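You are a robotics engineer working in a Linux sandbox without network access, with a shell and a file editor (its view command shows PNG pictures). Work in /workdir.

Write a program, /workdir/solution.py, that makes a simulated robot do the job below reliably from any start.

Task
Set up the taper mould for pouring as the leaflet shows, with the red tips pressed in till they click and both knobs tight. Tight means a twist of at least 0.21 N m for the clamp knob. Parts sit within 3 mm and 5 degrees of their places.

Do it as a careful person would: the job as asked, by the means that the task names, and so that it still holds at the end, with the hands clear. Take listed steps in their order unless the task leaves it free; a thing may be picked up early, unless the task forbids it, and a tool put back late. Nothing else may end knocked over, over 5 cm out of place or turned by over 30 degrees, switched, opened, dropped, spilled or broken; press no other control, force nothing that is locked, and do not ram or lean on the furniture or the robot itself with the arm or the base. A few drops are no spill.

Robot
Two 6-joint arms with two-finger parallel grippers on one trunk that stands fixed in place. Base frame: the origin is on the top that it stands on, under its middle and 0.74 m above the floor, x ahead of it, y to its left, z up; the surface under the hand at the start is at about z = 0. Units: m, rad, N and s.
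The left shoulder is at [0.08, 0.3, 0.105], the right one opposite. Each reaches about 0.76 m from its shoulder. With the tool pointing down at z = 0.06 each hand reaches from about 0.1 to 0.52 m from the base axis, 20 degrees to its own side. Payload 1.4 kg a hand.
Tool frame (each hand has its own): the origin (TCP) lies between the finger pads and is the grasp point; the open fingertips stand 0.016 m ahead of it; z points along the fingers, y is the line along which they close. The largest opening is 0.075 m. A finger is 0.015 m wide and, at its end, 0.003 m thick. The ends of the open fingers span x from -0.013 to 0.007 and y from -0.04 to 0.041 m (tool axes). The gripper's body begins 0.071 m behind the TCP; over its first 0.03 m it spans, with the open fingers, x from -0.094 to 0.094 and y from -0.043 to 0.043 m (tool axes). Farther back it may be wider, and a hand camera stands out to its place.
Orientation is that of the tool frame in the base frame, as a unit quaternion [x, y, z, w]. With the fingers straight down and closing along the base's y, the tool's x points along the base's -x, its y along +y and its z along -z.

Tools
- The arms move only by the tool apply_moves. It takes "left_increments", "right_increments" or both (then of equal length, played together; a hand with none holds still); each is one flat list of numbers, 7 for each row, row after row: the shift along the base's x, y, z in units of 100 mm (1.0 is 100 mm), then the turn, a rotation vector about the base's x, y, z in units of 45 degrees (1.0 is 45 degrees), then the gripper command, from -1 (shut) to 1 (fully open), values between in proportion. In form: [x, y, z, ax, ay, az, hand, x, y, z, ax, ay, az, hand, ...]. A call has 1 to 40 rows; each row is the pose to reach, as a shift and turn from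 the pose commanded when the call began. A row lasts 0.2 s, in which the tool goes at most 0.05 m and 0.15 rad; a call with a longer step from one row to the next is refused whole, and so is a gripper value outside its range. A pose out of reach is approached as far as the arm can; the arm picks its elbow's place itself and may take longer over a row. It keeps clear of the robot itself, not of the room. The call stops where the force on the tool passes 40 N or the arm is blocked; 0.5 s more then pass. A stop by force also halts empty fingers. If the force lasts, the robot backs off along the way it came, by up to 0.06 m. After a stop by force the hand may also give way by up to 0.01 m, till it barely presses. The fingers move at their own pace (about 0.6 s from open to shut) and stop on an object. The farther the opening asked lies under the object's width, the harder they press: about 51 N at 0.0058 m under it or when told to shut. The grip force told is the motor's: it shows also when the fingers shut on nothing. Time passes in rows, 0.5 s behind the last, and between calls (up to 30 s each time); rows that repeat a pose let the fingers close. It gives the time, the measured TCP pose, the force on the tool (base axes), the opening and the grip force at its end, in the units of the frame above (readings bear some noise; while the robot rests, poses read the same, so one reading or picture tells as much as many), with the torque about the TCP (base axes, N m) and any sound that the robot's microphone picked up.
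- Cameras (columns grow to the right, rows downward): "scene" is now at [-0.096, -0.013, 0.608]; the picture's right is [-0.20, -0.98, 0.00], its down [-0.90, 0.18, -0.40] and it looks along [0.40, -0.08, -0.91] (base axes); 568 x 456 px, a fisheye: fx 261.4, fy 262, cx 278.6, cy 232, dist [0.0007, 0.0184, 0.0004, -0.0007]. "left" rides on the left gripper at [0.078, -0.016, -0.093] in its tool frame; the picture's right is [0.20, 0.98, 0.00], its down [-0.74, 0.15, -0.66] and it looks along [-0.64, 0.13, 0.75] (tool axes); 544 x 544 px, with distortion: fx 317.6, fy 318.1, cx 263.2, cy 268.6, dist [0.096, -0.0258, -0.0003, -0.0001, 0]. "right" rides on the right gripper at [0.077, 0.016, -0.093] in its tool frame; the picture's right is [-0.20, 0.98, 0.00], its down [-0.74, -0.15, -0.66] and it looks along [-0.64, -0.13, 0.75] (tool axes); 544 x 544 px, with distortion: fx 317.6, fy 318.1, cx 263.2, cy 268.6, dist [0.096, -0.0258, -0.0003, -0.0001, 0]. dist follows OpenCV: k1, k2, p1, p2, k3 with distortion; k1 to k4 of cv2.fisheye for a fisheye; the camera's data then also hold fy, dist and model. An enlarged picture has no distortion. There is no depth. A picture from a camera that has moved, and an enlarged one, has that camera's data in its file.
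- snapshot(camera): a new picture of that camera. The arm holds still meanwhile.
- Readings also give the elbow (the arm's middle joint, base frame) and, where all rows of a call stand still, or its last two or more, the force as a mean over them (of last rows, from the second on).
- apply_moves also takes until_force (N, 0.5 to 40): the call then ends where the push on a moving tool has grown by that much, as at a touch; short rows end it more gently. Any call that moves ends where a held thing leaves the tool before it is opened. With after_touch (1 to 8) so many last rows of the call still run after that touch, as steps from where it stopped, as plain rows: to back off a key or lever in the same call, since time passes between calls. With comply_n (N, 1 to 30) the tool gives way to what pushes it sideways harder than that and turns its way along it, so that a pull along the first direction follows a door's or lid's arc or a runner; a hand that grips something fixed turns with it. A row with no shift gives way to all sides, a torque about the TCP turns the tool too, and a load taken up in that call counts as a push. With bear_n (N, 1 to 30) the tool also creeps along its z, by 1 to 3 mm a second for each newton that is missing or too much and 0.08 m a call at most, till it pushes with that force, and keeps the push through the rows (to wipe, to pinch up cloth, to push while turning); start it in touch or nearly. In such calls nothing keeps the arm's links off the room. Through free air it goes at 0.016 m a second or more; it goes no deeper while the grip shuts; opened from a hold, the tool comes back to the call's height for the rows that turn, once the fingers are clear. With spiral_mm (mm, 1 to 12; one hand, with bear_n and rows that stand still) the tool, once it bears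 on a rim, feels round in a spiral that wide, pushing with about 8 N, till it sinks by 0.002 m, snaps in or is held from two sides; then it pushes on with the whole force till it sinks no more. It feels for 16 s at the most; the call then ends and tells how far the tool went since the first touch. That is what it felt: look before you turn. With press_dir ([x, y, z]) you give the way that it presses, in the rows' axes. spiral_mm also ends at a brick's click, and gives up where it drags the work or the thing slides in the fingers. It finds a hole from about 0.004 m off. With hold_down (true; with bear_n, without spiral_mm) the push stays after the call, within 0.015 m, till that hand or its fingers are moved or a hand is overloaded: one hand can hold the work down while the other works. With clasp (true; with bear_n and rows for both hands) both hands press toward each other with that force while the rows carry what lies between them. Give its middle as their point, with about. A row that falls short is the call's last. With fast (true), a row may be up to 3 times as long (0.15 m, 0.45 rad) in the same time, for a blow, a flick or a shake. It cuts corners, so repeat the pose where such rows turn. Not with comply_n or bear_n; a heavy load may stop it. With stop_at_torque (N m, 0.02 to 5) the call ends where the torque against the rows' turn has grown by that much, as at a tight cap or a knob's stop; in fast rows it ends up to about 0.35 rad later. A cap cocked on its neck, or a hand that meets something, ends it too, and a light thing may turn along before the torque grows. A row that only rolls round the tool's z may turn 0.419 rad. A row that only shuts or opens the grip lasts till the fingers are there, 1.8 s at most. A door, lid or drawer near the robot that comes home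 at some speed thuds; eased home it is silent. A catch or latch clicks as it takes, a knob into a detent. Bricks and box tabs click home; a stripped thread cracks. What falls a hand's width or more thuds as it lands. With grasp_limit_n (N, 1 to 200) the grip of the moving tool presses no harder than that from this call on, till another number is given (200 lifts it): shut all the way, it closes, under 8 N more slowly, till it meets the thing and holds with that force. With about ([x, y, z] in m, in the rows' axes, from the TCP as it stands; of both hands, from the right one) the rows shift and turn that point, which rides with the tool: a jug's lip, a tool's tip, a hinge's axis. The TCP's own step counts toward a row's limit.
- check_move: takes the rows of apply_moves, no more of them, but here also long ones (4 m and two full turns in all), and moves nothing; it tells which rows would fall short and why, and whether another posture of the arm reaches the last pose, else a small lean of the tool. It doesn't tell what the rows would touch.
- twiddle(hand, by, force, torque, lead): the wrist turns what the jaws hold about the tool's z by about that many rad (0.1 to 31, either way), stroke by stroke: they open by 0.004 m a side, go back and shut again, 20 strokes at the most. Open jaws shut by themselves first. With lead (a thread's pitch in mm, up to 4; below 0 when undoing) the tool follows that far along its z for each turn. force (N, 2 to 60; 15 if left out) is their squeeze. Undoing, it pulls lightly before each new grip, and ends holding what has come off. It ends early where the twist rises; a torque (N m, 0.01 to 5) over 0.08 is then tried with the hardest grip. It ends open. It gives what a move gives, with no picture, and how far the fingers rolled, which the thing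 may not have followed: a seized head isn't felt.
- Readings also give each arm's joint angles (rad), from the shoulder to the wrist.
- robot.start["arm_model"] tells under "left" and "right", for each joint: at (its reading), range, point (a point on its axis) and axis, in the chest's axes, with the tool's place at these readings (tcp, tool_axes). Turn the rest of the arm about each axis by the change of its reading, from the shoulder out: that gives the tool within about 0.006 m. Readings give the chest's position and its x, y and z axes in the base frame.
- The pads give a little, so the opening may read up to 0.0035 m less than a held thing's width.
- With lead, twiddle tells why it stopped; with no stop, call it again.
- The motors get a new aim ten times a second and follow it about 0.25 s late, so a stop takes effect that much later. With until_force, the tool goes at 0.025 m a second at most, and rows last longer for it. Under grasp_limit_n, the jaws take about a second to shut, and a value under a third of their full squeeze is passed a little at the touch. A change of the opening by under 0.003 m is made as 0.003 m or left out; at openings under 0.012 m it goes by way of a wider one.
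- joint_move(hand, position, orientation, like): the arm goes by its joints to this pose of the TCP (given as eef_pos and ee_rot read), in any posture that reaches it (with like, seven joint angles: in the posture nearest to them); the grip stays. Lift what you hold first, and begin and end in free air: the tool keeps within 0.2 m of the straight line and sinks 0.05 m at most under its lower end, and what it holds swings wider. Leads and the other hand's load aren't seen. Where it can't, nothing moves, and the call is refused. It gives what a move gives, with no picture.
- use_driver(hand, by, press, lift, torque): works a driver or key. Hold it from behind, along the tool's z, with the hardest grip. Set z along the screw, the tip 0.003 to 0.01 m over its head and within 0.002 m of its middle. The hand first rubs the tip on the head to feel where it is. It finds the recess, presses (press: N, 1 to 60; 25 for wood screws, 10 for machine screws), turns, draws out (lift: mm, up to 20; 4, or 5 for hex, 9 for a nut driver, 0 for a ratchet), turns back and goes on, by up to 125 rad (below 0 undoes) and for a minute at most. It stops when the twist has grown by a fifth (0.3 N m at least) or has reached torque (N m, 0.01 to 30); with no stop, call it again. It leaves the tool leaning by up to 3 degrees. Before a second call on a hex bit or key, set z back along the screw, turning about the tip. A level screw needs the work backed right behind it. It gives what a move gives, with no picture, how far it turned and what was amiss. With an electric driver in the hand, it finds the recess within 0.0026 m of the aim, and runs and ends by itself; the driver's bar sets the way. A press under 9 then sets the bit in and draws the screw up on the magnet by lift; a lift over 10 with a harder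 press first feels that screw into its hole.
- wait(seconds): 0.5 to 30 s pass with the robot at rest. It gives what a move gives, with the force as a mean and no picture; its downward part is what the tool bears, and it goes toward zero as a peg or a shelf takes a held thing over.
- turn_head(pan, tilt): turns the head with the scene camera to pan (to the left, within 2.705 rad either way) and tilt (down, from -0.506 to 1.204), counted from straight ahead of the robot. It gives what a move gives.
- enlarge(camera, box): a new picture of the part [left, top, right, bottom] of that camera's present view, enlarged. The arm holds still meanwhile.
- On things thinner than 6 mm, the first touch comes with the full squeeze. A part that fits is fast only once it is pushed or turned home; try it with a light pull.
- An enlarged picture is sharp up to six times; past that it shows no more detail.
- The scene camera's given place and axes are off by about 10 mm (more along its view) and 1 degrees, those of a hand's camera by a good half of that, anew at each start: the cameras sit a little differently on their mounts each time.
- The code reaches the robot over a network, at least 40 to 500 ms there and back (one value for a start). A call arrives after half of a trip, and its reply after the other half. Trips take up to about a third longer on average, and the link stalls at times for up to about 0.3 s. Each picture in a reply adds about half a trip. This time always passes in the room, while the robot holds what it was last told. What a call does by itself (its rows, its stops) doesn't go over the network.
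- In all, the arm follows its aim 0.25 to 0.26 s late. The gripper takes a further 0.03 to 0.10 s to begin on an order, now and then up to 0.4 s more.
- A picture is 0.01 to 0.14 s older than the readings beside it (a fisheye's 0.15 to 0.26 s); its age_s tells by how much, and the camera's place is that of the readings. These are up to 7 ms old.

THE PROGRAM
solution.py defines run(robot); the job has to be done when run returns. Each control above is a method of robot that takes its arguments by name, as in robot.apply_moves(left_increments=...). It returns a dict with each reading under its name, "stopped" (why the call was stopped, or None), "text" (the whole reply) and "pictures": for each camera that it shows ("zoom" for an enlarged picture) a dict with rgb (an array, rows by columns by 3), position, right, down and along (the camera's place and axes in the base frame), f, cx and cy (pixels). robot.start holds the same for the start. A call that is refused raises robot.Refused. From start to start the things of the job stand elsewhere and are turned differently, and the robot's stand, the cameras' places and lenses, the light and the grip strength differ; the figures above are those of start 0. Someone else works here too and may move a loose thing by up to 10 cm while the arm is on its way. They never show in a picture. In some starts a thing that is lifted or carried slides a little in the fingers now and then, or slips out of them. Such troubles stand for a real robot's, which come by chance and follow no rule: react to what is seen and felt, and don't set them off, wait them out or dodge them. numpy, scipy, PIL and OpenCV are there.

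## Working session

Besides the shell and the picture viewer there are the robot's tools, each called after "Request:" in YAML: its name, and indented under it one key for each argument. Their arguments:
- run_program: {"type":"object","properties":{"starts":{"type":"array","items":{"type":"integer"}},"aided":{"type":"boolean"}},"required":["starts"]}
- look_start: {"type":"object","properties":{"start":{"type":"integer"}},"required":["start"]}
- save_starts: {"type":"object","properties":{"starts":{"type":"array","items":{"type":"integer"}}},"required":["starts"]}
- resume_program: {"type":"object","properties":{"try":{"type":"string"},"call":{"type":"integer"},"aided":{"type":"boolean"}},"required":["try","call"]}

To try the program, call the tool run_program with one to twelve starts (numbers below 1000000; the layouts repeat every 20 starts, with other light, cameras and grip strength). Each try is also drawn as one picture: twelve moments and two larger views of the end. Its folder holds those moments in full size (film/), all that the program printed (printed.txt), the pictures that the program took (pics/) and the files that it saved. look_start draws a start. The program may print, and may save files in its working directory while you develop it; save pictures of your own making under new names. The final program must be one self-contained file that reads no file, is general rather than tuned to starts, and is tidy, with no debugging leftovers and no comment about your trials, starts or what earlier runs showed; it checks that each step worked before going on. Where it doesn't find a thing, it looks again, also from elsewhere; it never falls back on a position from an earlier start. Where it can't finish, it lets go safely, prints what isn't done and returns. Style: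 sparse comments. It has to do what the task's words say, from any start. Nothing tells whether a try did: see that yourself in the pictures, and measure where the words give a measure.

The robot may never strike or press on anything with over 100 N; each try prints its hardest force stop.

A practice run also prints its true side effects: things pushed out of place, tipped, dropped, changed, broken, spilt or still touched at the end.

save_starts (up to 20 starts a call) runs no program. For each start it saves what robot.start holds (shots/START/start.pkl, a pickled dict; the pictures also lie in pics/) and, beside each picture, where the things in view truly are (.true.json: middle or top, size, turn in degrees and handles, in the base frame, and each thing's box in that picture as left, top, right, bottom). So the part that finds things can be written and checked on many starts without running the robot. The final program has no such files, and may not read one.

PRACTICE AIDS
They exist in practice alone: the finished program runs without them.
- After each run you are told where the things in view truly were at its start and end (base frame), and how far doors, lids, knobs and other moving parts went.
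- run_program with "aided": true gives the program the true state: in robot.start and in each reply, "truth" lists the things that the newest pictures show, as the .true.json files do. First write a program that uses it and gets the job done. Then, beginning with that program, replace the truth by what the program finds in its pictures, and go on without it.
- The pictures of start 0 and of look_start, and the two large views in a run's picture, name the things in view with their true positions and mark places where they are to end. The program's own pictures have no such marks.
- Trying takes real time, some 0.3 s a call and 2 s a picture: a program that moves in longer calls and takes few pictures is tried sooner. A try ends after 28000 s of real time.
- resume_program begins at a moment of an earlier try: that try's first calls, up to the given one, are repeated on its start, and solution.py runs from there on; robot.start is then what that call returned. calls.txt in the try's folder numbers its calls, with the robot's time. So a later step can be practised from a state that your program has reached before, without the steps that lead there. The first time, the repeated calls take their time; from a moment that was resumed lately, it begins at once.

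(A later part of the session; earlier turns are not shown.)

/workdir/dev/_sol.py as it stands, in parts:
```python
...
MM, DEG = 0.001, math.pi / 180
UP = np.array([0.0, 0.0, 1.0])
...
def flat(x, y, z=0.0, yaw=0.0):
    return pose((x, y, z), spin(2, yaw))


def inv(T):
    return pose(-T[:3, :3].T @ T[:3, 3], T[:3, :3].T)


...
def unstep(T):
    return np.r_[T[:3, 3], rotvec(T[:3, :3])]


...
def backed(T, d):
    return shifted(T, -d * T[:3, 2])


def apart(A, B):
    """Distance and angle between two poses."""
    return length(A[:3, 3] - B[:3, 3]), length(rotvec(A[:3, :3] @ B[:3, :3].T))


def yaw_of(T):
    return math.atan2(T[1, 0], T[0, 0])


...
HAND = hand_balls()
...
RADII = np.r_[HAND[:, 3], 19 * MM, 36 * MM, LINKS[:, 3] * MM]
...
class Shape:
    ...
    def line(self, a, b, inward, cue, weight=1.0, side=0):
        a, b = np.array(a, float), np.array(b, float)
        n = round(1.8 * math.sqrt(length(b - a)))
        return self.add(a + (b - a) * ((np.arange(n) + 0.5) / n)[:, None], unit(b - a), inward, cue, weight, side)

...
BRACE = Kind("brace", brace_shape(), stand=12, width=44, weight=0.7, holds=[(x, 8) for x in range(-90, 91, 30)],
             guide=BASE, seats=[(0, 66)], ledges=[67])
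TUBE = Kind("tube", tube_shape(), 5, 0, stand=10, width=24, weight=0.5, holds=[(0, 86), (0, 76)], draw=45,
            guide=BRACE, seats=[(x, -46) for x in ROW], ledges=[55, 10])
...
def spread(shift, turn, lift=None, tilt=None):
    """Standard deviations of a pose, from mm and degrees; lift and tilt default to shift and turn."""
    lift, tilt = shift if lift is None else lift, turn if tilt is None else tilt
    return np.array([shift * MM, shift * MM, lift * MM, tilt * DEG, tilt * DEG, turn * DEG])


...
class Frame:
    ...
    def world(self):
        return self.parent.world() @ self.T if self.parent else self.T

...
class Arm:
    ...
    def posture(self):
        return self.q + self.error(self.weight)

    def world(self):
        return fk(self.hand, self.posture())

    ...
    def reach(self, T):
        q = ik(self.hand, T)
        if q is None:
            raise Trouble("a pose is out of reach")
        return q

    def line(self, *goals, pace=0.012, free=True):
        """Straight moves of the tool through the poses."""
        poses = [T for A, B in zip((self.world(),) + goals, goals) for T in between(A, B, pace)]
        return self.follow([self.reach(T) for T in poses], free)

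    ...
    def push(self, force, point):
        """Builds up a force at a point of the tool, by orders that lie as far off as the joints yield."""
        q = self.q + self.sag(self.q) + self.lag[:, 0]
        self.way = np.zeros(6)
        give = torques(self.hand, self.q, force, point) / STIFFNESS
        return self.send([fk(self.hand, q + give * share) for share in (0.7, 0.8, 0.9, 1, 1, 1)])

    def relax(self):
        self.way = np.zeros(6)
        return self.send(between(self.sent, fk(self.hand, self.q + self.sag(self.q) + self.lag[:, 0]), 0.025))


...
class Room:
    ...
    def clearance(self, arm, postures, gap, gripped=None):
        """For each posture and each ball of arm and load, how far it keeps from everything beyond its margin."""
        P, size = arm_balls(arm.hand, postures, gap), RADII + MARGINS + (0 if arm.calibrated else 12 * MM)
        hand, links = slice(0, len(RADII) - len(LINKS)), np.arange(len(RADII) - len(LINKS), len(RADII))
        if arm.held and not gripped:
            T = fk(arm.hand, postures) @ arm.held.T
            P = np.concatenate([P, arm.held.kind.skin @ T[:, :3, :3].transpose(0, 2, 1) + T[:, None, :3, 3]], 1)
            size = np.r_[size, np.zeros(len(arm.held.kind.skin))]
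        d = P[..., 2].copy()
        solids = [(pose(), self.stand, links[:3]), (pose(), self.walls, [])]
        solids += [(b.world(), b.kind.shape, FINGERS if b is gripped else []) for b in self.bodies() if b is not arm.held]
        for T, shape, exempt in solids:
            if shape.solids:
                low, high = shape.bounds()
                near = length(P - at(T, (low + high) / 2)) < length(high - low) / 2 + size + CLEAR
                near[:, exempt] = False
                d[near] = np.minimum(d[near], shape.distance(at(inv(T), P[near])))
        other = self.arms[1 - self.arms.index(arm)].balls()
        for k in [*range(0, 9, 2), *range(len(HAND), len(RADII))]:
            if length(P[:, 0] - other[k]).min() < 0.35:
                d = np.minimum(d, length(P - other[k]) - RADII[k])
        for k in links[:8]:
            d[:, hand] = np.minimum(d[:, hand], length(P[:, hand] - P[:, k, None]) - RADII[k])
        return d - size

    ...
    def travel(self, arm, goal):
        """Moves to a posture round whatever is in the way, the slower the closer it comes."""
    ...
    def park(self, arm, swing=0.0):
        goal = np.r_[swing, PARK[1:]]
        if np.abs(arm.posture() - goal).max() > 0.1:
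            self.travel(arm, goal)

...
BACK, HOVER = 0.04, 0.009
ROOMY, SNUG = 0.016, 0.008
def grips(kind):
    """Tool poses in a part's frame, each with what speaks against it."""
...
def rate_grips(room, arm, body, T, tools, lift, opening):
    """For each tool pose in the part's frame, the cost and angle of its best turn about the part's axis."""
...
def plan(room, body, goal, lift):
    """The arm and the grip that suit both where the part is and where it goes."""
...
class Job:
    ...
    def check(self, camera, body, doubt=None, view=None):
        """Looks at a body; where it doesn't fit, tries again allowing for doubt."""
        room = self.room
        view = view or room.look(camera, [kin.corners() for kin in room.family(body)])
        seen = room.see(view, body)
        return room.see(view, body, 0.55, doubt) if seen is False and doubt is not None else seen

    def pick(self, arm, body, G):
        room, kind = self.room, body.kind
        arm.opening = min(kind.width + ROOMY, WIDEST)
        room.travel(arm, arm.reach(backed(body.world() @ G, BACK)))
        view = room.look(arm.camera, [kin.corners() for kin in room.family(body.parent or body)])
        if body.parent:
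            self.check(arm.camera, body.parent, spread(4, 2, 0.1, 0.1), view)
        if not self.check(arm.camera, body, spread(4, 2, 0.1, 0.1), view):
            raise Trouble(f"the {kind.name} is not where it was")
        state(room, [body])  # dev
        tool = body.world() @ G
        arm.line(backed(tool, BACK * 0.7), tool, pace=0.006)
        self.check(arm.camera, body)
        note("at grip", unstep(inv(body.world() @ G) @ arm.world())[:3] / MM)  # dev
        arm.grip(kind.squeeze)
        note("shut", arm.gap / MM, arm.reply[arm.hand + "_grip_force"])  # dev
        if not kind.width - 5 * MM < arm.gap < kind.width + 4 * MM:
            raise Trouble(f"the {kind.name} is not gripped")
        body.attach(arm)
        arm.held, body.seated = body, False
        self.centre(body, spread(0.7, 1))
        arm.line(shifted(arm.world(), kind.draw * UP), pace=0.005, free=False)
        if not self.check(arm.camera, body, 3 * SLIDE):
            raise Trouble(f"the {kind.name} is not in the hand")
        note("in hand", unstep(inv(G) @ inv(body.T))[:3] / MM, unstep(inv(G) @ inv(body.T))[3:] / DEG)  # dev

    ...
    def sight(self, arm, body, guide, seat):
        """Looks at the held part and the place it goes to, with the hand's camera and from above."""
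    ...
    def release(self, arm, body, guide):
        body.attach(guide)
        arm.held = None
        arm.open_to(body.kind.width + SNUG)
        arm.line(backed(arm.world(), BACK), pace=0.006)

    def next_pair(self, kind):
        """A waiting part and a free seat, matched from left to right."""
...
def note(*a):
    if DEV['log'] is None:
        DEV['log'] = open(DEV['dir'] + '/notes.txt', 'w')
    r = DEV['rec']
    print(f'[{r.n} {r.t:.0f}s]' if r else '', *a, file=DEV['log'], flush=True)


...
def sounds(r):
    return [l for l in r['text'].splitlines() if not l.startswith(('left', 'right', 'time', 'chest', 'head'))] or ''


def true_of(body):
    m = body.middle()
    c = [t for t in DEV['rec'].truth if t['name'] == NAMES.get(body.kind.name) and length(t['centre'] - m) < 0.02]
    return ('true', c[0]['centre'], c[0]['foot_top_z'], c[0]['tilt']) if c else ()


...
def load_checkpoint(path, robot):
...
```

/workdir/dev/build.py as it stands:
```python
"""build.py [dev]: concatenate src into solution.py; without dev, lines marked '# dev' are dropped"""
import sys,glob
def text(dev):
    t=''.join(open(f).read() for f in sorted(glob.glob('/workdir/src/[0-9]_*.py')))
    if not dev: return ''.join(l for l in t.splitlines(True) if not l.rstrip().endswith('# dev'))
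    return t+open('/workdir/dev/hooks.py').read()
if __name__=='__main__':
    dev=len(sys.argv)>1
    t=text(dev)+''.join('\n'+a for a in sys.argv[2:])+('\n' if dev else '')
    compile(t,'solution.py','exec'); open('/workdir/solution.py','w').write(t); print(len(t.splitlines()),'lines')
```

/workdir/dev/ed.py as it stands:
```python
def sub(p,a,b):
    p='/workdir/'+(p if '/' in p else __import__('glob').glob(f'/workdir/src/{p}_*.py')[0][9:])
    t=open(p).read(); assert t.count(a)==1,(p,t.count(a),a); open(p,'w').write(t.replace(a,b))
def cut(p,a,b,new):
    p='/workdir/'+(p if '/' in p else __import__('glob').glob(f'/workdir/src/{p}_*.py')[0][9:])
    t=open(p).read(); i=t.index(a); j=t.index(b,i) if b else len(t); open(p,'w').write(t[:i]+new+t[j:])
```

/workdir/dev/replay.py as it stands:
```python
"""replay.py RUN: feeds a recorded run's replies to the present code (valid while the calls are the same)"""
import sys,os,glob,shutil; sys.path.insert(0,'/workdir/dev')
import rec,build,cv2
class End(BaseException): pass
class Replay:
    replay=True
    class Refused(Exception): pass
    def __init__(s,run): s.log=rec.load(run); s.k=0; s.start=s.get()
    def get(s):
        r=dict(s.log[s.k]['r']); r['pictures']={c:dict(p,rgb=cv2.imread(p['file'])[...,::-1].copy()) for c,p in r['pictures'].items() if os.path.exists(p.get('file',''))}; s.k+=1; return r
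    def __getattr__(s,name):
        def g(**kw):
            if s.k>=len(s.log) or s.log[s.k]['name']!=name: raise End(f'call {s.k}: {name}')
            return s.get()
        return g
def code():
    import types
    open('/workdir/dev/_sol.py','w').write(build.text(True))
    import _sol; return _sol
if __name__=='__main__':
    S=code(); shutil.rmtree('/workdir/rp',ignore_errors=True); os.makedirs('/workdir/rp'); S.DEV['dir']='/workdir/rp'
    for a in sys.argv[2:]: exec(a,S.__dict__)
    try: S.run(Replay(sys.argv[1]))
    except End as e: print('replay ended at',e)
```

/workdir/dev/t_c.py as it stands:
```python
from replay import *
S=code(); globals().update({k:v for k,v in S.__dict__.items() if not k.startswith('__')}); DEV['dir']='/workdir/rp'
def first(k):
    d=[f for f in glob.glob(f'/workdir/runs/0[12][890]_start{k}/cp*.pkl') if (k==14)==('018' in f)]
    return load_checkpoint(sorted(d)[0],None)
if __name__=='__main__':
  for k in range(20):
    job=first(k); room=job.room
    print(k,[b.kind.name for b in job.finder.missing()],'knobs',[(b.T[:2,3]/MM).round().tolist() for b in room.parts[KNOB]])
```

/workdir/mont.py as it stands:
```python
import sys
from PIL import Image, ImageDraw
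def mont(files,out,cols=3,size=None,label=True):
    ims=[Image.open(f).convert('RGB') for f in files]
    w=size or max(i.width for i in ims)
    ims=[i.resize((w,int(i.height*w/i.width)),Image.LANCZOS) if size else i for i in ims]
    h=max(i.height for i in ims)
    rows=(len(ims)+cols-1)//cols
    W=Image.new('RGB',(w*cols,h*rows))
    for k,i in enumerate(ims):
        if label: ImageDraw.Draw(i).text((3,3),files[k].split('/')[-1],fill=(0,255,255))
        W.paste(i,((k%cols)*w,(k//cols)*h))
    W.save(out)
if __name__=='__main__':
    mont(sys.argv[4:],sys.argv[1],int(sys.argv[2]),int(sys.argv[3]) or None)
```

```bash
cd /workdir/dev && python3 - <<'E'
from ed import *
sub('7',"""        self.check(arm.camera, body)
        note("at grip",""","""        self.check(arm.camera, body)
        if apart(body.world() @ G, arm.world())[0] > 1.5 * MM:
            note("again", unstep(inv(body.world() @ G) @ arm.world())[:3] / MM)  # dev
            tool = body.world() @ G
            arm.line(backed(tool, 0.012), tool, pace=0.004)
            self.check(arm.camera, body)
        note("at grip",""")
E
cd .. && python3 dev/build.py dev 'OPT=dict(until="knob")'
```

```text
1622 lines
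```

Request:
run_program:
  starts: [14,7]
  aided: true

```text
start 14: the program ran to its end; ended at 209 s after 148 calls; force stops 0; side effects: none; picture: runs/021_start14/film.png
truly, at the start (base frame, m): mould base middle [0.318, 0.047, 0.068], turned -84.0 degrees; mould tube middle [0.392, 0.48, 0.06], turned -90.0 degrees; wick pin middle [0.362, -0.198, 0.085], turned -88.0 degrees; mould tube middle [0.392, 0.432, 0.06], turned -90.0 degrees; wick pin middle [0.363, -0.243, 0.085], turned -88.0 degrees; mould tube middle [0.392, 0.384, 0.06], turned -90.0 degrees; wick pin middle [0.364, -0.288, 0.085], turned -88.0 degrees; mould tube middle [0.392, 0.336, 0.06], turned -90.0 degrees; wick pin middle [0.366, -0.332, 0.085], turned -88.0 degrees; mould tube middle [0.391, 0.288, 0.06], turned -90.0 degrees; wick pin middle [0.367, -0.377, 0.085], turned -88.0 degrees; tube brace middle [0.483, -0.175, 0.017], turned -94.0 degrees; pouring trough middle [0.491, 0.226, 0.014], turned -89.0 degrees; wick bridge middle [0.408, 0.052, 0.006], turned -90.0 degrees; mould tip middle [0.293, 0.309, 0.012], turned 172.0 degrees; mould tip middle [0.201, 0.367, 0.012], turned 1.0 degrees
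truly, at the end (base frame, m): mould base middle [0.318, 0.047, 0.068], turned -84.0 degrees; mould tube middle [0.392, 0.48, 0.06], turned -90.0 degrees; wick pin middle [0.362, -0.198, 0.085], turned -88.0 degrees; mould tube middle [0.392, 0.432, 0.06], turned -90.0 degrees; wick pin middle [0.363, -0.243, 0.085], turned -88.0 degrees; mould tube middle [0.392, 0.384, 0.06], turned -90.0 degrees; wick pin middle [0.364, -0.288, 0.085], turned -88.0 degrees; mould tube middle [0.392, 0.336, 0.06], turned -90.0 degrees; wick pin middle [0.366, -0.332, 0.085], turned -88.0 degrees; mould tube middle [0.391, 0.288, 0.06], turned -90.0 degrees; wick pin middle [0.367, -0.377, 0.085], turned -88.0 degrees; tube brace middle [0.483, -0.175, 0.017], turned -94.0 degrees; pouring trough middle [0.491, 0.226, 0.014], turned -89.0 degrees; wick bridge middle [0.408, 0.052, 0.006], turned -90.0 degrees; mould tip middle [0.322, 0.007, 0.02], turned 148.0 degrees; mould tip middle [0.314, 0.087, 0.02], turned 79.0 degrees
Not done: the brace is out of reach

start 7: the program ran to its end; ended at 269 s after 151 calls; force stops 0; side effects: none; picture: runs/021_start7/film.png
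truly, at the start (base frame, m): mould base middle [0.263, 0.041, 0.068], turned -93.0 degrees; mould tube middle [0.377, 0.32, 0.06], turned -93.0 degrees; wick pin middle [0.399, -0.257, 0.085], turned -104.0 degrees; mould tube middle [0.375, 0.272, 0.06], turned -93.0 degrees; wick pin middle [0.388, -0.3, 0.085], turned -104.0 degrees; mould tube middle [0.373, 0.224, 0.06], turned -93.0 degrees; wick pin middle [0.377, -0.344, 0.085], turned -104.0 degrees; mould tube middle [0.371, 0.177, 0.06], turned -93.0 degrees; mould tube middle [0.368, 0.129, 0.06], turned -93.0 degrees; wick pin middle [0.355, -0.431, 0.085], turned -104.0 degrees; tube brace middle [0.479, -0.196, 0.017], turned -91.0 degrees; pouring trough middle [0.47, 0.158, 0.014], turned -90.0 degrees; wick bridge middle [0.387, -0.045, 0.006], turned -84.0 degrees; mould tip middle [0.266, 0.329, 0.012], turned -59.0 degrees; mould tip middle [0.117, 0.122, 0.012], turned -25.0 degrees; mould tip middle [0.521, 0.368, 0.012], turned 7.0 degrees
truly, at the end (base frame, m): mould base middle [0.263, 0.041, 0.068], turned -93.0 degrees; mould tube middle [0.377, 0.32, 0.06], turned -93.0 degrees; wick pin middle [0.399, -0.257, 0.085], turned -104.0 degrees; mould tube middle [0.375, 0.272, 0.06], turned -93.0 degrees; wick pin middle [0.388, -0.3, 0.085], turned -104.0 degrees; mould tube middle [0.373, 0.224, 0.06], turned -93.0 degrees; wick pin middle [0.377, -0.344, 0.085], turned -104.0 degrees; mould tube middle [0.371, 0.177, 0.06], turned -93.0 degrees; wick pin middle [0.366, -0.387, 0.085], turned -104.0 degrees; mould tube middle [0.368, 0.129, 0.06], turned -93.0 degrees; wick pin middle [0.355, -0.431, 0.085], turned -104.0 degrees; tube brace middle [0.479, -0.196, 0.017], turned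 -91.0 degrees; pouring trough middle [0.47, 0.158, 0.014], turned -90.0 degrees; wick bridge middle [0.387, -0.045, 0.006], turned -84.0 degrees; mould tip middle [0.265, 0.081, 0.02], turned 177.0 degrees; mould tip middle [0.261, 0.001, 0.02], turned -55.0 degrees
Not done: the brace is out of reach
```

```bash
cd /workdir/runs && for r in 021_start14 021_start7; do grep -E "PLAN|again|at grip|in hand|push|released|down" $r/notes.txt | cut -c1-170 | tail -42 | grep -v "push 13"; done; cd ../dev; cat > t_p2.py <<'E'
from t_c import *
for f in ('021_start14','021_start7'):
  job=load_checkpoint(sorted(glob.glob(f'/workdir/runs/{f}/cp*'))[-1],None); room=job.room
  body,guide,seat=job.next_pair(BRACE); print(body.T[:3,3]/MM,yaw_of(body.T)/DEG,guide.T[:3,3]/MM,yaw_of(guide.T)/DEG)
  tools,costs=zip(*grips(BRACE))
  for arm in room.arms:
    arm.calibrated=True
    a=np.array(rate_grips(room,arm,body,body.world(),tools,BRACE.draw,BRACE.width+ROOMY))[:,0].reshape(7,-1)
    b=np.array(rate_grips(room,arm,body,guide.world()@seat,tools,BRACE.ledges[0]+HOVER+.01,BRACE.width+SNUG))[:,0].reshape(7,-1)
    print(arm.hand,(a<99).sum(),(b<99).sum(), [(i,j) for i,j in zip(*np.nonzero(b<99))][:8], arm.posture())
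E
python3 t_p2.py
```

```text
[44 66s] in hand [0.22 0.17 0.7 ] [-0.29  1.22  0.06]
[50 77s] down [-0.13 -0.54  6.67] [0.04 0.21 0.2 ] F [1.1, 0.0, 5.3] gap 30.0 
[53 81s]    push 21 [0.7, -0.2, 17.0] ['heard: snap']
[55 83s] pushed True [ 1.14 -1.09  0.68] [-0.43 -0.58  0.32] F [0.4, -0.2, 0.5] gap 29.6 
[58 86s] released [ 1.1  -1.04  0.68] [-0.28 -0.03  0.25] F [-0.5, 0.9, -1.7] gap 39.6 
[58 86s] ==== PLAN tip left cost 4.0 lean 0 0.04
[62 94s] again [-0.99 -0.31 -1.38]
[64 96s] at grip [-0.37  0.38 -0.62]
[67 100s] in hand [-0.35  0.07  2.54] [-0.05  0.95  0.15]
[73 111s] down [ 0.71 -0.38  6.67] [ 0.07 -0.01 -0.06] F [-0.4, -0.3, 4.8] gap 30.3  true [0.314, 0.088, 0.026] [0.014, 0.039] 1
[76 116s]    push 21 [0.2, -0.6, 16.7] ['heard: snap']
[78 117s] pushed True [ 1.25 -0.25  0.67] [-0.13 -0.09  0.2 ] F [1.4, -1.1, 1.4] gap 30.0  true [0.314, 0.087, 0.02] [0.008, 0.032] 1
[81 120s] released [ 0.94 -0.2   0.57] [0.35 0.07 0.17] F [-1.3, 1.4, -1.3] gap 39.2  true [0.314, 0.087, 0.02] [0.008, 0.032] 1
[81 120s] ==== PLAN tip left cost 3.3 lean 10 0.0
[85 129s] again [0.76 1.34 0.98]
[87 131s] at grip [ 0.63 -0.01  0.47]
[90 134s] in hand [0.86 0.15 1.09] [0.04 1.44 0.2 ]
[96 144s] down [ 0.75 -0.51  5.92] [-0.14 -0.09  0.1 ] F [-0.4, 0.2, 5.0] gap 30.0 
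[99 148s]    push 21 [1.3, -1.6, 18.4] ['heard: snap']
[101 150s] pushed True [ 0.36 -0.48 -0.18] [-0.7  -0.04  0.1 ] F [-1.5, 0.5, -1.2] gap 30.0 
[104 153s] released [-0.31 -0.41  0.21] [-0.61 -0.03  0.12] F [-0.4, 0.4, -1.3] gap 38.9 
[104 153s] ==== PLAN tip left cost 3.5 lean 10 -0.04
[108 160s] at grip [-0.25  0.04  0.35]
[111 163s] in hand [-0.4  -0.16  0.08] [ 0.04  0.97 -0.32]
[117 171s] down [-0.31 -0.38  5.78] [-0.19  0.02  0.25] F [-0.2, -2.8, 5.5] gap 30.0  true [0.321, 0.007, 0.026] [0.013, 0.038] 1
[120 175s]    push 21 [0.8, -1.0, 18.0] ['heard: snap']
[122 177s] pushed True [-0.25  0.83  0.1 ] [0.07 0.28 0.35] F [-0.6, -1.2, 0.8] gap 29.6  true [0.322, 0.007, 0.02] [0.008, 0.033] 1
[125 180s] released [-0.14  1.06  0.85] [-0.54  0.16  0.35] F [-0.1, -0.7, -1.4] gap 38.9  true [0.322, 0.007, 0.02] [0.008, 0.033] 1
[125 180s] ==== PLAN tip left cost 4.0 lean 30 -0.08
[129 186s] again [1.58 0.99 0.58]
[131 188s] at grip [ 1.6  -0.27 -0.11]
[134 192s] in hand [ 3.34 -0.22  0.87] [-0.14  1.84  0.26]
[140 199s] down [0.15 0.32 5.93] [0.08 0.13 0.11] F [0.2, -0.1, 5.3] gap 30.3 
[143 204s]    push 21 [0.9, -1.7, 17.4] ['heard: snap']
[145 206s] pushed True [ 2.84 -1.47 -0.96] [-0.12 -0.21 -0.11] F [0.2, -0.2, 0.1] gap 30.0 
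[148 209s] released [ 3.31 -0.61 -1.84] [-0.25  0.07 -0.1 ] F [-0.2, -0.3, -1.4] gap 38.9 
[148 209s] ==== PLAN brace left cost inf lean 20 0.0
[55 103s]    push 21 [0.8, -2.8, 13.0] 
[56 105s]    push 28 [2.3, -3.4, 21.3] ['heard: snap']
[58 108s] pushed True [-0.7  -0.88 -0.3 ] [ 0.15  1.07 -0.21] F [0.8, -0.7, 2.0] gap 29.6 
[61 111s] released [-1.33 -0.09  0.88] [ 0.49  0.34 -0.2 ] F [0.4, 0.4, -0.7] gap 39.5 
[61 111s] ==== PLAN tip left cost 3.3 lean 0 0.04
[65 120s] at grip [ 0.09 -0.27 -0.3 ]
[68 124s] in hand [ 0.48 -0.03  1.79] [-0.05  0.52 -0.02]
[74 137s] down [-0.03 -0.42  6.36] [-0.01  0.19  0.11] F [0.3, -2.1, 5.9] gap 29.6  true [0.265, 0.082, 0.026] [0.014, 0.039] 1
[77 143s]    push 21 [1.2, -1.2, 16.9] ['heard: snap']
[79 146s] pushed True [ 1.   -0.55  0.4 ] [-0.41  0.14  0.11] F [-0.6, 0.6, -0.2] gap 29.5  true [0.265, 0.081, 0.02] [0.008, 0.032] 1
[82 149s] released [ 0.83 -0.39  1.06] [-0.39 -0.04  0.09] F [0.0, 1.6, -1.5] gap 39.5  true [0.265, 0.081, 0.02] [0.008, 0.032] 1
[82 149s] ==== PLAN tip left cost 3.8 lean 0 0.0
[86 160s] at grip [ 0.11 -0.58  1.19]
[89 164s] in hand [ 0.31 -0.01  1.74] [-0.06  1.16  0.1 ]
[95 179s] down [-0.88 -0.31  6.52] [ 0.05  0.05 -0.06] F [0.6, -2.2, 4.5] gap 30.0 
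[98 184s]    push 21 [1.0, -2.3, 16.6] ['heard: snap']
[100 187s] pushed True [-0.62  0.1   0.49] [-0.08 -0.38  0.01] F [-0.4, -0.2, -0.4] gap 29.6 
[103 190s] released [-0.86 -0.23  0.79] [-0.49 -0.    0.01] F [-1.1, 2.2, -1.1] gap 39.7 
[103 190s] ==== PLAN tip left cost 3.3 lean 10 -0.04
[107 198s] again [ 2.29 -0.22  1.08]
[109 201s] at grip [ 1.68  0.63 -0.41]
[112 205s] in hand [ 2.41 -0.19  1.54] [-0.11  1.61  0.3 ]
[118 215s] down [-0.66  0.02  6.35] [-0.1  -0.06  0.02] F [0.2, -0.9, 4.2] gap 30.0  true [0.261, 0.002, 0.026] [0.014, 0.039] 2
[121 221s]    push 21 [0.5, -2.5, 17.8] ['heard: snap']
[123 224s] pushed True [ 0.04 -0.01  0.62] [0.06 0.61 0.1 ] F [-0.9, 0.0, -1.0] gap 29.8  true [0.261, 0.001, 0.02] [0.008, 0.033] 2
[126 227s] released [0.39 0.7  0.88] [0.04 0.24 0.1 ] F [0.8, -1.8, -1.7] gap 38.8  true [0.261, 0.001, 0.02] [0.008, 0.033] 2
[126 227s] ==== PLAN tip left cost 3.9 lean 30 -0.08
[130 234s] again [ 2.29 -0.05  1.2 ]
[132 237s] at grip [ 1.51  0.16 -0.09]
[135 242s] in hand [ 1.68 -0.28  1.86] [0.09 1.2  0.41]
[141 251s] down [-0.62 -1.41  6.19] [-0.18  0.06 -0.02] F [1.4, 1.4, 4.6] gap 29.8 
[144 257s]    push 21 [1.0, -2.7, 18.5] 
[145 259s]    push 28 [2.0, -2.7, 24.3] 
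[146 261s]    push 33 [3.1, -2.2, 31.3] 
[148 265s] pushed False [ 0.3  -0.73  1.43] [ 0.29 -0.03  0.22] F [0.4, 1.1, -1.0] gap 29.6 
[151 268s] released [0.88 0.74 1.02] [ 0.09 -0.03  0.23] F [0.5, -1.1, -1.9] gap 39.5 
[151 268s] ==== PLAN brace left cost inf lean 20 0.0
[ 478.76 -172.69   11.98] 86.50991002017908 [312.31  47.56   2.8 ] 96.18214139926016
left 2 19 [(np.int64(0), np.int64(3)), (np.int64(0), np.int64(4)), (np.int64(0), np.int64(5)), (np.int64(1), np.int64(3)), (np.int64(1), np.int64(4)), (np.int64(1), np.int64(5)), (np.int64(2), np.int64(3)), (np.int64(3), np.int64(3))] [ 0.81  0.3   1.74  0.71  1.27 -0.6 ]
right 51 0 [] [ 0.01 -0.7   1.6   0.31  1.58 -0.  ]
[ 473.31 -185.15   12.  ] 91.05124593876086 [250.94  45.47   2.85] 88.81492665099404
left 2 21 [(np.int64(0), np.int64(3)), (np.int64(0), np.int64(4)), (np.int64(0), np.int64(5)), (np.int64(1), np.int64(3)), (np.int64(1), np.int64(4)), (np.int64(1), np.int64(5)), (np.int64(2), np.int64(3)), (np.int64(3), np.int64(3))] [ 0.96  0.15  1.91  0.69  1.27 -0.58]
right 38 0 [] [ 0.01 -0.71  1.61  0.3   1.59 -0.02]
```

```bash
cd /workdir/dev && python3 - <<'E'
from ed import *
sub('5',"""        for k in [*range(0, 9, 2), *range(len(HAND), len(RADII))]:""","""        for k in [] if gripped else [*range(0, 9, 2), *range(len(HAND), len(RADII))]:""")
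E
cd .. && ls runs/021_start14/cp* | tail -1; python3 dev/build.py dev 'OPT=dict(until="knob",cp="/workdir/runs/021_start14/cp0148.pkl")'
```

```text
runs/021_start14/cp0148.pkl
1622 lines
```

Request:
resume_program:
  try: "021_start14"
  call: 148
  aided: true

```text
start 14: the program ran to its end; ended at 340 s after 79 calls; force stops 0; side effects: mould tube is still touched; picture: runs/022_start14/film.png
truly, at the start (base frame, m): mould base middle [0.318, 0.047, 0.068], turned -84.0 degrees; mould tube middle [0.392, 0.48, 0.06], turned -90.0 degrees; wick pin middle [0.362, -0.198, 0.085], turned -88.0 degrees; mould tube middle [0.392, 0.432, 0.06], turned -90.0 degrees; wick pin middle [0.363, -0.243, 0.085], turned -88.0 degrees; mould tube middle [0.392, 0.384, 0.06], turned -90.0 degrees; wick pin middle [0.364, -0.288, 0.085], turned -88.0 degrees; mould tube middle [0.392, 0.336, 0.06], turned -90.0 degrees; wick pin middle [0.366, -0.332, 0.085], turned -88.0 degrees; mould tube middle [0.391, 0.288, 0.06], turned -90.0 degrees; wick pin middle [0.367, -0.377, 0.085], turned -88.0 degrees; tube brace middle [0.483, -0.175, 0.017], turned -94.0 degrees; pouring trough middle [0.491, 0.226, 0.014], turned -89.0 degrees; wick bridge middle [0.408, 0.052, 0.006], turned -90.0 degrees; mould tip middle [0.293, 0.309, 0.012], turned 172.0 degrees; mould tip middle [0.201, 0.367, 0.012], turned 1.0 degrees
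truly, at the end (base frame, m): mould base middle [0.318, 0.047, 0.068], turned -84.0 degrees; mould tube middle [0.311, 0.126, 0.134], turned 156.0 degrees; wick pin middle [0.362, -0.198, 0.085], turned -88.0 degrees; mould tube middle [0.392, 0.432, 0.06], turned -90.0 degrees; wick pin middle [0.363, -0.243, 0.085], turned -88.0 degrees; mould tube middle [0.392, 0.384, 0.06], turned -90.0 degrees; wick pin middle [0.364, -0.288, 0.085], turned -88.0 degrees; mould tube middle [0.392, 0.336, 0.06], turned -90.0 degrees; wick pin middle [0.366, -0.332, 0.085], turned -88.0 degrees; mould tube middle [0.391, 0.288, 0.06], turned -90.0 degrees; wick pin middle [0.367, -0.377, 0.085], turned -88.0 degrees; tube brace middle [0.317, 0.048, 0.079], turned -84.0 degrees; pouring trough middle [0.491, 0.226, 0.014], turned -89.0 degrees; wick bridge middle [0.408, 0.052, 0.006], turned -90.0 degrees; mould tip middle [0.322, 0.007, 0.02], turned 148.0 degrees; mould tip middle [0.314, 0.087, 0.02], turned 79.0 degrees
Not done: the tube doesn't go in
```

```bash
cd /workdir/runs && grep -vE "travel" 022_start14/notes.txt | cut -c1-190 | sed -n '1,75p' | grep -vE "see#.* base .*share=(0.[89]|1)"
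```

```text
[148 209s] ==== PLAN brace right cost 3.2 lean 30 0.0
[151 218s]   see#1 right base n=352 shown=0.68 share=0.66 chi=1 [4.7 6.6 4.8] [-0.9 -0.4  2.3]
[153 223s]   see#2 right base n=328 shown=0.61 share=0.69 chi=4 [ 4.8 -5.3 -3.9] [-0.  -0.7 -0.4]
[155 231s]   see#3 right base n=403 shown=0.73 share=0.63 chi=3 [ 0.2  0.4 -0.8] [ 0.4 -0.1  0.2]
[157 236s]   see#4 right base n=393 shown=0.72 share=0.67 chi=9 [-0.7 -1.4  1.9] [-0.3  0.1  0. ]
[159 239s]   see#5 right base n=355 shown=0.67 share=0.54 chi=4 [-0.3 -1.5  0. ] [-0.1 -0.  -0.2]
[161 242s]   see#6 right base n=262 shown=0.48 share=0.56 chi=3 [-0.3  1.2 -0.7] [0.1 0.1 0.1]
[161 242s] calibrated right [ 0.01 -0.28  0.93  0.49  0.36  2.14] [ 72.55  14.4  -93.57]
[161 242s]     base [311.7  47.   69. ] yaw 96.0 tilt 0.3 sd [0.6 0.7 0.1] true [318.  47.  68.] -84.0 0
[163 245s]   see#7 right brace n=173 shown=0.67 share=0.92 chi=14 [-4.2 -0.4 -2.1] [ 0.  -0.2 -0.4]
[163 245s]     brace [ 475.2 -175.9   16.4] yaw 86.0 tilt 0.1 sd [0.8 0.8 0.1] true [ 483. -175.   17.] -94.0 0
[165 247s]   see#8 right brace n=183 shown=0.70 share=0.72 chi=5 [0.7 0.7 0.3] [ 0.  -0.   0.1]
[165 247s] again [ 1.17  0.93 -0.46]
[167 250s]   see#9 right brace n=182 shown=0.70 share=0.80 chi=2 [ 0.4 -0.   0. ] [ 0.  -0.1  0. ]
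[167 250s] at grip [-0.21  0.66  0.08]
[168 251s] shut 43.3 40.3
[170 252s]   see#10 right brace n=180 shown=0.69 share=0.79 chi=0 [ 0.2 -0.1 -0.2] [-0.1 -0.  -0. ]
[170 252s] in hand [0.23 0.07 0.83] [-0.12  0.24 -0.01]
[173 256s]   see#11 right brace n=179 shown=0.69 share=0.76 chi=1 [ 0.  0. -0.] [ 0.1 -0.   0.1]
[174 256s]   see#12 right brace n=179 shown=0.69 share=0.76 chi=1 [-0.  0. -0.] [0.1 0.  0.1]
[175 256s]   see#13 scene base n=518 shown=0.94 share=0.57 chi=2 [-0.  -0.1  0.1] [ 0. -0.  0.]
[175 256s]   see#14 scene brace n=218 shown=0.74 share=0.62 chi=14 [ 1.4  2.4 -1.3] [0.1 0.1 0.2]
[175 256s] hover [ 0.97  2.4  74.27] [0.43 0.23 0.21] F [1.1, 2.6, -0.8] gap 43.3  true [0.315, 0.048, 0.148] [0.142, 0.154] 1
[176 259s] down [-0.54 -1.46 63.33] [-0.12 -0.23  0.15] F [2.1, 3.9, 1.8] gap 43.3  true [0.319, 0.047, 0.138] [0.133, 0.142] 0
[177 262s] seated [-0.44 -0.04  0.53] [-0.2  -0.35  0.18] F [0.7, -0.2, 5.2] gap 43.3  true [0.318, 0.047, 0.075] [0.07, 0.079] 0
[181 266s]   see#15 right brace n=174 shown=0.67 share=0.90 chi=1 [-0.8 -1.  -0.3] [ 0.2  0.1 -0.1]
[181 266s] released [-1.25 -0.72 -0.17] [ 0.03 -0.23  0.06] F [-0.2, 0.1, -0.7] gap 52.2  true [0.318, 0.047, 0.075] [0.07, 0.079] 0
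[181 266s] ==== PLAN tube left cost 0.5 lean 30 0.08
[184 276s]   see#16 left tube rack n=196 shown=0.43 share=0.83 chi=6 [-0.8 -0.  -0.9] [ 0.1 -0.1 -0.1]
[184 276s]   see#17 left tube n=76 shown=0.77 share=0.79 chi=2 [ 0.2  0.3 -0. ] [ 0.3 -0.1  0. ]
[184 276s]     tube [383.2 478.4  59.6] yaw 90.0 tilt 0.3 sd [0.6 0.6 0.2] true [392. 480.  60.] -90.0 0
[186 278s]   see#18 left tube n=69 shown=0.70 share=0.54 chi=3 [-0.1  0.6 -0.6] [ 0.1 -0.1  0. ]
[186 278s] at grip [-0.09 -0.72 -0.18]
[187 280s] shut 22.599999999999998 40.8
[189 282s]   see#19 left tube n=76 shown=0.77 share=0.66 chi=2 [1.4 0.4 0.1] [ 0.4 -0.5  0. ]
[189 282s] in hand [0.74 0.08 0.29] [ 0.53  0.65 -0.  ]
[192 288s]   see#20 left base n=476 shown=0.82 share=0.61 chi=6 [ 0.7  0.7 -1.1] [ 0.3 -0.1  0.2]
[192 288s]   see#21 left brace n=228 shown=0.78 share=0.63 chi=4 [ 0.2 -0.4  0. ] [-0.   0.2 -0. ]
[192 288s]   see#22 left tube n=88 shown=0.89 share=0.45 chi=5 [-0.7 -0.2  0. ] [-0.1 -0.  -0. ]
[193 288s]   see#23 left brace n=183 shown=0.62 share=0.62 chi=2 [ 0.1 -0.1  0. ] [-0.1  0.   0. ]
[193 288s]   see#24 left tube n=88 shown=0.89 share=0.48 chi=2 [-0.1 -0.1 -0.1] [-0.  0. -0.]
[194 288s]   see#25 scene base n=672 shown=0.98 share=0.56 chi=2 [ 0.   0.1 -0.1] [-0. -0. -0.]
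[194 288s]   see#26 scene brace n=255 shown=0.87 share=0.66 chi=3 [ 0.1 -0.1  0. ] [-0.1 -0.1 -0.1]
[194 288s]   see#27 scene tube n=37 shown=0.37 share=0.86 chi=4 [ 0.3 -0.2 -0.4] [0.  0.2 0. ]
[194 288s] hover [-0.19 -0.37 64.14] [ 0.05  0.12 -0.05] F [1.5, -1.4, 0.5] gap 22.6  true [0.31, 0.126, 0.136] [0.086, 0.186] 0
[195 291s] down [-0.28  0.39 54.46] [-0.17 -0.52 -0.34] F [-0.6, -0.4, 4.5] gap 22.6  true [0.31, 0.126, 0.127] [0.077, 0.177] 1
[196 299s] felt [ 0.39  0.34 54.81] [-0.18 -0.64  0.11] F [0.5, -1.0, 5.2] gap 22.6  true [0.31, 0.126, 0.127] [0.077, 0.177] 1
[197 299s]   see#28 left base n=505 shown=0.84 share=0.60 chi=7 [-0.1 -0.1 -0.2] [0.1 0.1 0.2]
[197 299s]   see#29 left brace n=226 shown=0.77 share=0.59 chi=5 [ 0.  -0.3 -0.1] [-0.   0.1  0. ]
[197 299s]   see#30 left tube n=74 shown=0.75 share=0.62 chi=5 [ 0.2 -0.2 -1. ] [-0.2 -0.3 -0. ]
[198 299s]   see#31 left brace n=180 shown=0.59 share=0.55 chi=3 [ 0.1 -0.1 -0.1] [-0.1  0.   0. ]
[198 299s]   see#32 left tube n=74 shown=0.75 share=0.63 chi=0 [ 0.2 -0.1 -0. ] [-0.1 -0.1  0. ]
[199 299s]   see#33 scene base n=668 shown=0.97 share=0.56 chi=2 [-0.   0.  -0.1] [-0. -0.  0.]
[199 299s]   see#34 scene brace n=250 shown=0.85 share=0.66 chi=1 [-0.  -0.1 -0. ] [-0. -0. -0.]
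[199 299s]   see#35 scene tube n=24 shown=0.24 share=0.88 chi=0 [ 0.1 -0.  -0. ] [-0. -0. -0.]
[199 299s] stuck [ 0.72 -0.14 54.14] [-0.34 -0.99  0.02] F [0.5, -1.0, 5.2] gap 22.6  true [0.31, 0.126, 0.127] [0.077, 0.177] 1
[201 301s]   see#36 left base n=485 shown=0.83 share=0.56 chi=2 [-0.   0.2  0.2] [0.1 0.1 0. ]
[201 301s]   see#37 left brace n=227 shown=0.77 share=0.45 chi=5 [ 0.2 -0.1  0.3] [0.  0.1 0. ]
[201 301s]   see#38 left tube n=87 shown=0.88 share=0.62 chi=0 [ 0.1 -0.  -0. ] [-0.  -0.1  0. ]
[202 301s]   see#39 left brace n=179 shown=0.61 share=0.33 chi=4 [-0.  -0.2  0.2] [-0.   0.   0.1]
[202 301s]   see#40 left tube n=87 shown=0.88 share=0.65 chi=0 [ 0. -0.  0.] [-0. -0.  0.]
[203 301s]   see#41 scene base n=673 shown=0.98 share=0.44 chi=1 [-0.   0.  -0.1] [ 0. -0.  0.]
[203 301s]   see#42 scene base n=674 shown=0.98 share=0.44 chi=1 [ 0.   0.1 -0. ] [ 0.  -0.1  0.1]
[203 301s] base not seen
[203 301s]   see#43 scene brace n=254 shown=0.87 share=0.35 chi=3 [-0.  -0.1  0.1] [0. 0. 0.]
[203 301s]   see#44 scene tube n=38 shown=0.38 share=0.82 chi=1 [ 0.1 -0.1 -0.1] [ 0.  0. -0.]
[203 301s] hover [-0.06  0.2  61.72] [-0.07  0.46 -0.01] F [2.9, -1.3, 0.9] gap 22.6  true [0.31, 0.126, 0.134] [0.084, 0.184] 0
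[204 304s] down [-0.45 -0.63 54.07] [-0.2  -0.25 -0.13] F [0.4, 0.2, 4.7] gap 22.6  true [0.31, 0.127, 0.127] [0.077, 0.177] 1
[205 312s] felt [ 0.85  0.12 53.97] [-0.07 -0.47  0.19] F [1.0, -0.7, 2.8] gap 22.6  true [0.31, 0.126, 0.127] [0.077, 0.177] 1
[206 312s]   see#45 left base n=506 shown=0.85 share=0.61 chi=4 [ 0.2  0.1 -0.5] [ 0.2 -0.   0.1]
[206 312s]   see#46 left brace n=230 shown=0.78 share=0.65 chi=3 [ 0.  -0.2  0. ] [-0.   0.1  0.1]
[206 312s]   see#47 left tube n=74 shown=0.75 share=0.62 chi=0 [ 0.1 -0.1 -0.1] [-0. -0. -0.]
[207 312s]   see#48 left brace n=176 shown=0.60 share=0.57 chi=3 [ 0.1 -0.1  0. ] [-0. -0.  0.]
[207 312s]   see#49 left tube n=74 shown=0.75 share=0.63 chi=0 [0.1 0.  0. ] [-0. -0.  0.]
[208 312s]   see#50 scene base n=672 shown=0.98 share=0.56 chi=1 [-0.   0.  -0.1] [ 0. -0.  0.]
```

```bash
cd /workdir && grep -E "hover|down|felt|stuck" runs/022_start14/notes.txt | tail -9 | cut -c1-170; python3 mont.py pics/m.png 2 620 runs/022_start14/see0031.jpg runs/022_start14/see0039.jpg runs/022_start14/see0033.jpg runs/022_start14/see0041.jpg
```

```text
[208 312s] stuck [ 0.93 -0.11 54.4 ] [-0.09 -0.53  0.1 ] F [1.0, -0.7, 2.8] gap 22.6  true [0.31, 0.126, 0.127] [0.077, 0.177] 1
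[212 314s] hover [ 0.18  0.19 65.6 ] [0.   0.18 0.07] F [0.6, -1.0, -0.7] gap 22.6  true [0.31, 0.126, 0.138] [0.088, 0.188] 0
[213 317s] down [-0.3  -0.27 54.21] [-0.17 -0.47  0.04] F [0.3, -0.3, 4.6] gap 22.6  true [0.31, 0.127, 0.127] [0.077, 0.177] 1
[214 325s] felt [ 0.93 -0.33 54.41] [-0.28 -0.39 -0.01] F [0.8, 0.0, 2.2] gap 22.6  true [0.311, 0.126, 0.127] [0.077, 0.177] 1
[217 325s] stuck [ 1.03 -0.03 54.61] [-0.29 -0.39  0.01] F [0.8, 0.0, 2.2] gap 22.6  true [0.311, 0.126, 0.127] [0.077, 0.177] 1
[221 327s] hover [ 0.2   0.13 64.81] [-0.04  0.34 -0.08] F [1.4, -0.9, 0.0] gap 22.6  true [0.311, 0.126, 0.137] [0.087, 0.187] 0
[222 330s] down [ 0.    0.15 54.52] [-0.21 -0.54 -0.06] F [1.0, -0.1, 5.6] gap 22.6  true [0.31, 0.127, 0.127] [0.077, 0.178] 1
[223 338s] felt [ 0.96  0.57 54.35] [-0.16 -0.58  0.24] F [1.2, -2.4, 3.1] gap 22.6  true [0.311, 0.126, 0.127] [0.077, 0.177] 1
[226 338s] stuck [ 0.95 -0.05 54.59] [-0.18 -0.59  0.07] F [1.2, -2.4, 3.1] gap 22.6  true [0.311, 0.126, 0.127] [0.077, 0.177] 1
```

View /workdir/pics/m.png

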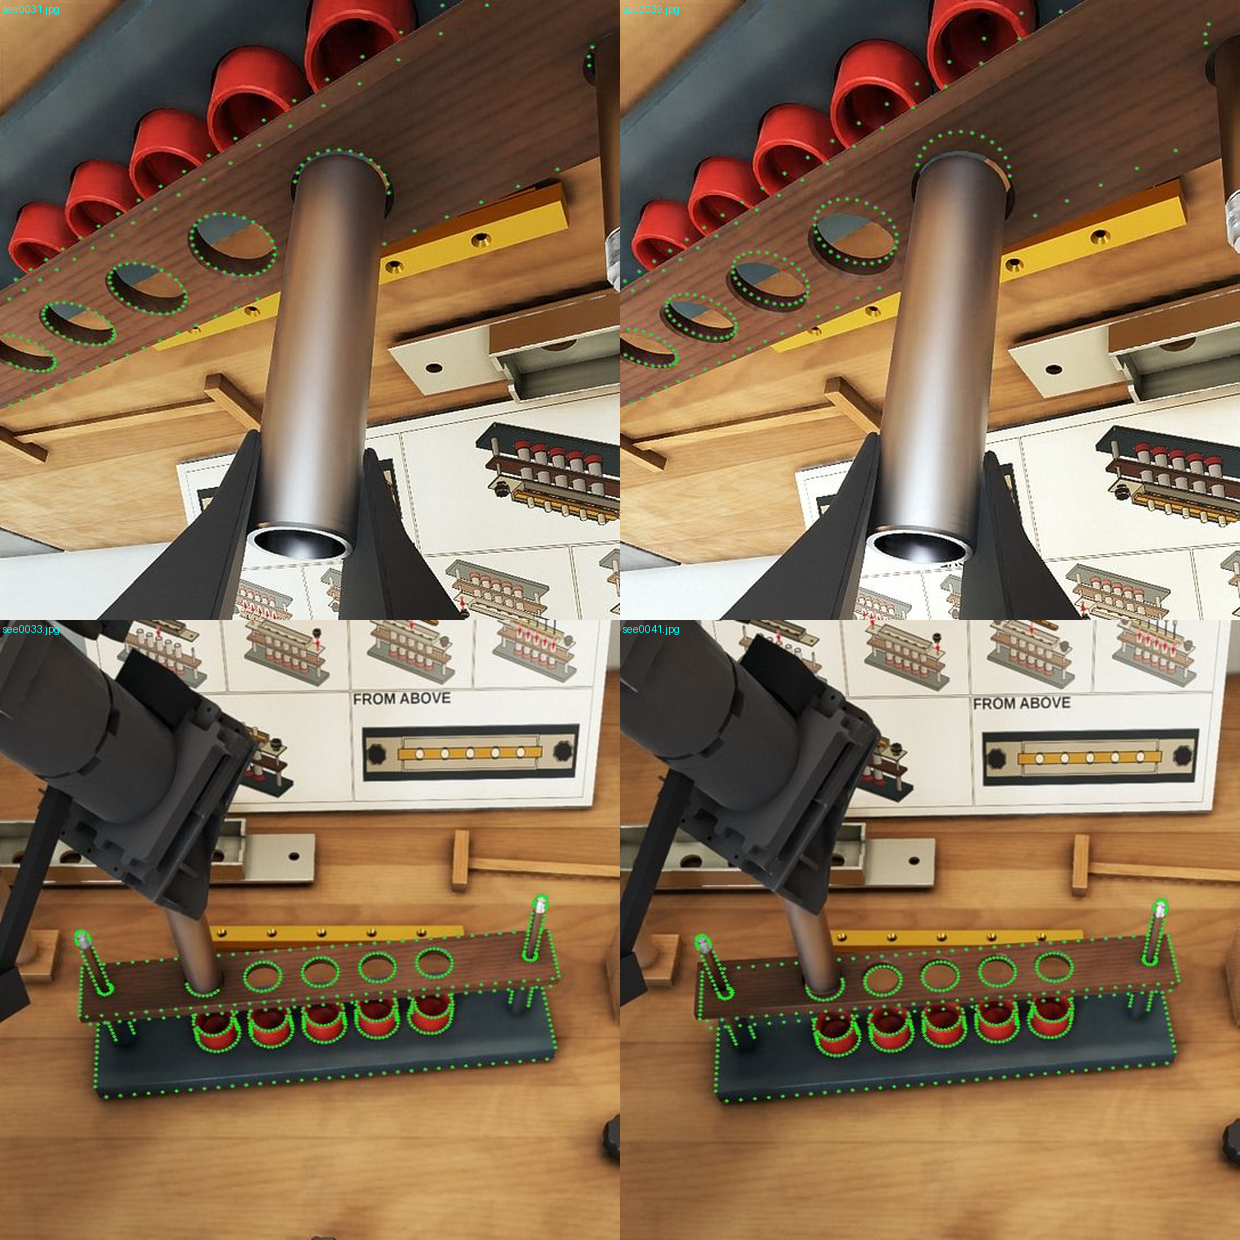

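```bash
cd /workdir && cat > dev/x.py <<'E'
def then(job):
    room=job.room; kind=TUBE
    body, guide, seat = job.next_pair(kind)
    cost, arm, G = plan(room, body, guide.world() @ seat, kind.ledges[0] + HOVER + 0.01)
    room.park(room.arms[1 - room.arms.index(arm)])
    job.pick(arm, body, G)
    top = kind.ledges[0] + HOVER
    cost, turn = rate_grips(room, arm, body, guide.world() @ seat, [inv(body.T)], top + 6 * MM, kind.width + SNUG)[0]
    seat = seat @ flat(0, 0, 0, turn)
    tool=lambda h: guide.world() @ seat @ flat(0, 0, h, 0) @ inv(body.T)
    def report(what):
        m = unstep(inv(guide.world() @ seat) @ body.world())
        note(what, (m[:3] / MM).round(2), (m[3:] / DEG).round(2), "F", arm.reply[arm.hand + "_ft_force"], arm.reply[arm.hand + "_moment"], sounds(arm.reply), *true_of(body))
        return m[2]
    room.travel(arm, arm.reach(tool(top + 6 * MM)))
    arm.line(tool(top), pace=0.003)
    job.sight(arm, body, guide, seat); report('hover')
    arm.line(tool(0.058), tool(0.05), pace=0.002, free=False); z=report('down')
    F=6
    for k in range(16):
        arm.push(-F*UP, body.T[:3,3]); z2=report('push %d'%F)
        if z-z2<1.5*MM: F+=3
        z=z2
        if F>24: break
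    arm.relax(); report('relax')
    job.sight(arm, body, guide, seat); report('seen')
    job.release(arm, body, guide); job.check(arm.camera, body, spread(2, 2, 6)); report('released')
OPT=dict(cp="/workdir/runs/022_start14/cp0181.pkl",then=then)
E
ls runs/022_start14/cp*; python3 dev/build.py dev "$(cat dev/x.py)"; head -3 runs/022_start14/calls.txt; tail -2 runs/022_start14/calls.txt
```

```text
runs/022_start14/cp0148.pkl
runs/022_start14/cp0161.pkl
runs/022_start14/cp0181.pkl
1649 lines
1 4.2 s apply_moves
2 8.5 s apply_moves
3 9.6 s turn_head
226 338.3 s enlarge
227 340.4 s apply_moves
```

Request:
resume_program:
  try: "022_start14"
  call: 181
  aided: true

```text
start 14: the program ran to its end; ended at 324 s after 37 calls; force stops 0; side effects: none; picture: runs/023_start14/film.png
truly, at the start (base frame, m): mould base middle [0.318, 0.047, 0.068], turned -84.0 degrees; mould tube middle [0.392, 0.48, 0.06], turned -90.0 degrees; wick pin middle [0.362, -0.198, 0.085], turned -88.0 degrees; mould tube middle [0.392, 0.432, 0.06], turned -90.0 degrees; wick pin middle [0.363, -0.243, 0.085], turned -88.0 degrees; mould tube middle [0.392, 0.384, 0.06], turned -90.0 degrees; wick pin middle [0.364, -0.288, 0.085], turned -88.0 degrees; mould tube middle [0.392, 0.336, 0.06], turned -90.0 degrees; wick pin middle [0.366, -0.332, 0.085], turned -88.0 degrees; mould tube middle [0.391, 0.288, 0.06], turned -90.0 degrees; wick pin middle [0.367, -0.377, 0.085], turned -88.0 degrees; tube brace middle [0.483, -0.175, 0.017], turned -94.0 degrees; pouring trough middle [0.491, 0.226, 0.014], turned -89.0 degrees; wick bridge middle [0.408, 0.052, 0.006], turned -90.0 degrees; mould tip middle [0.293, 0.309, 0.012], turned 172.0 degrees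; mould tip middle [0.201, 0.367, 0.012], turned 1.0 degrees
truly, at the end (base frame, m): mould base middle [0.318, 0.047, 0.068], turned -84.0 degrees; mould tube middle [0.31, 0.126, 0.089], turned 156.0 degrees; wick pin middle [0.362, -0.198, 0.085], turned -88.0 degrees; mould tube middle [0.392, 0.432, 0.06], turned -90.0 degrees; wick pin middle [0.363, -0.243, 0.085], turned -88.0 degrees; mould tube middle [0.392, 0.384, 0.06], turned -90.0 degrees; wick pin middle [0.364, -0.288, 0.085], turned -88.0 degrees; mould tube middle [0.392, 0.336, 0.06], turned -90.0 degrees; wick pin middle [0.366, -0.332, 0.085], turned -88.0 degrees; mould tube middle [0.391, 0.288, 0.06], turned -90.0 degrees; wick pin middle [0.367, -0.377, 0.085], turned -88.0 degrees; tube brace middle [0.317, 0.047, 0.075], turned -84.0 degrees; pouring trough middle [0.491, 0.226, 0.014], turned -89.0 degrees; wick bridge middle [0.408, 0.052, 0.006], turned -90.0 degrees; mould tip middle [0.322, 0.007, 0.02], turned 148.0 degrees; mould tip middle [0.314, 0.087, 0.02], turned 79.0 degrees
```

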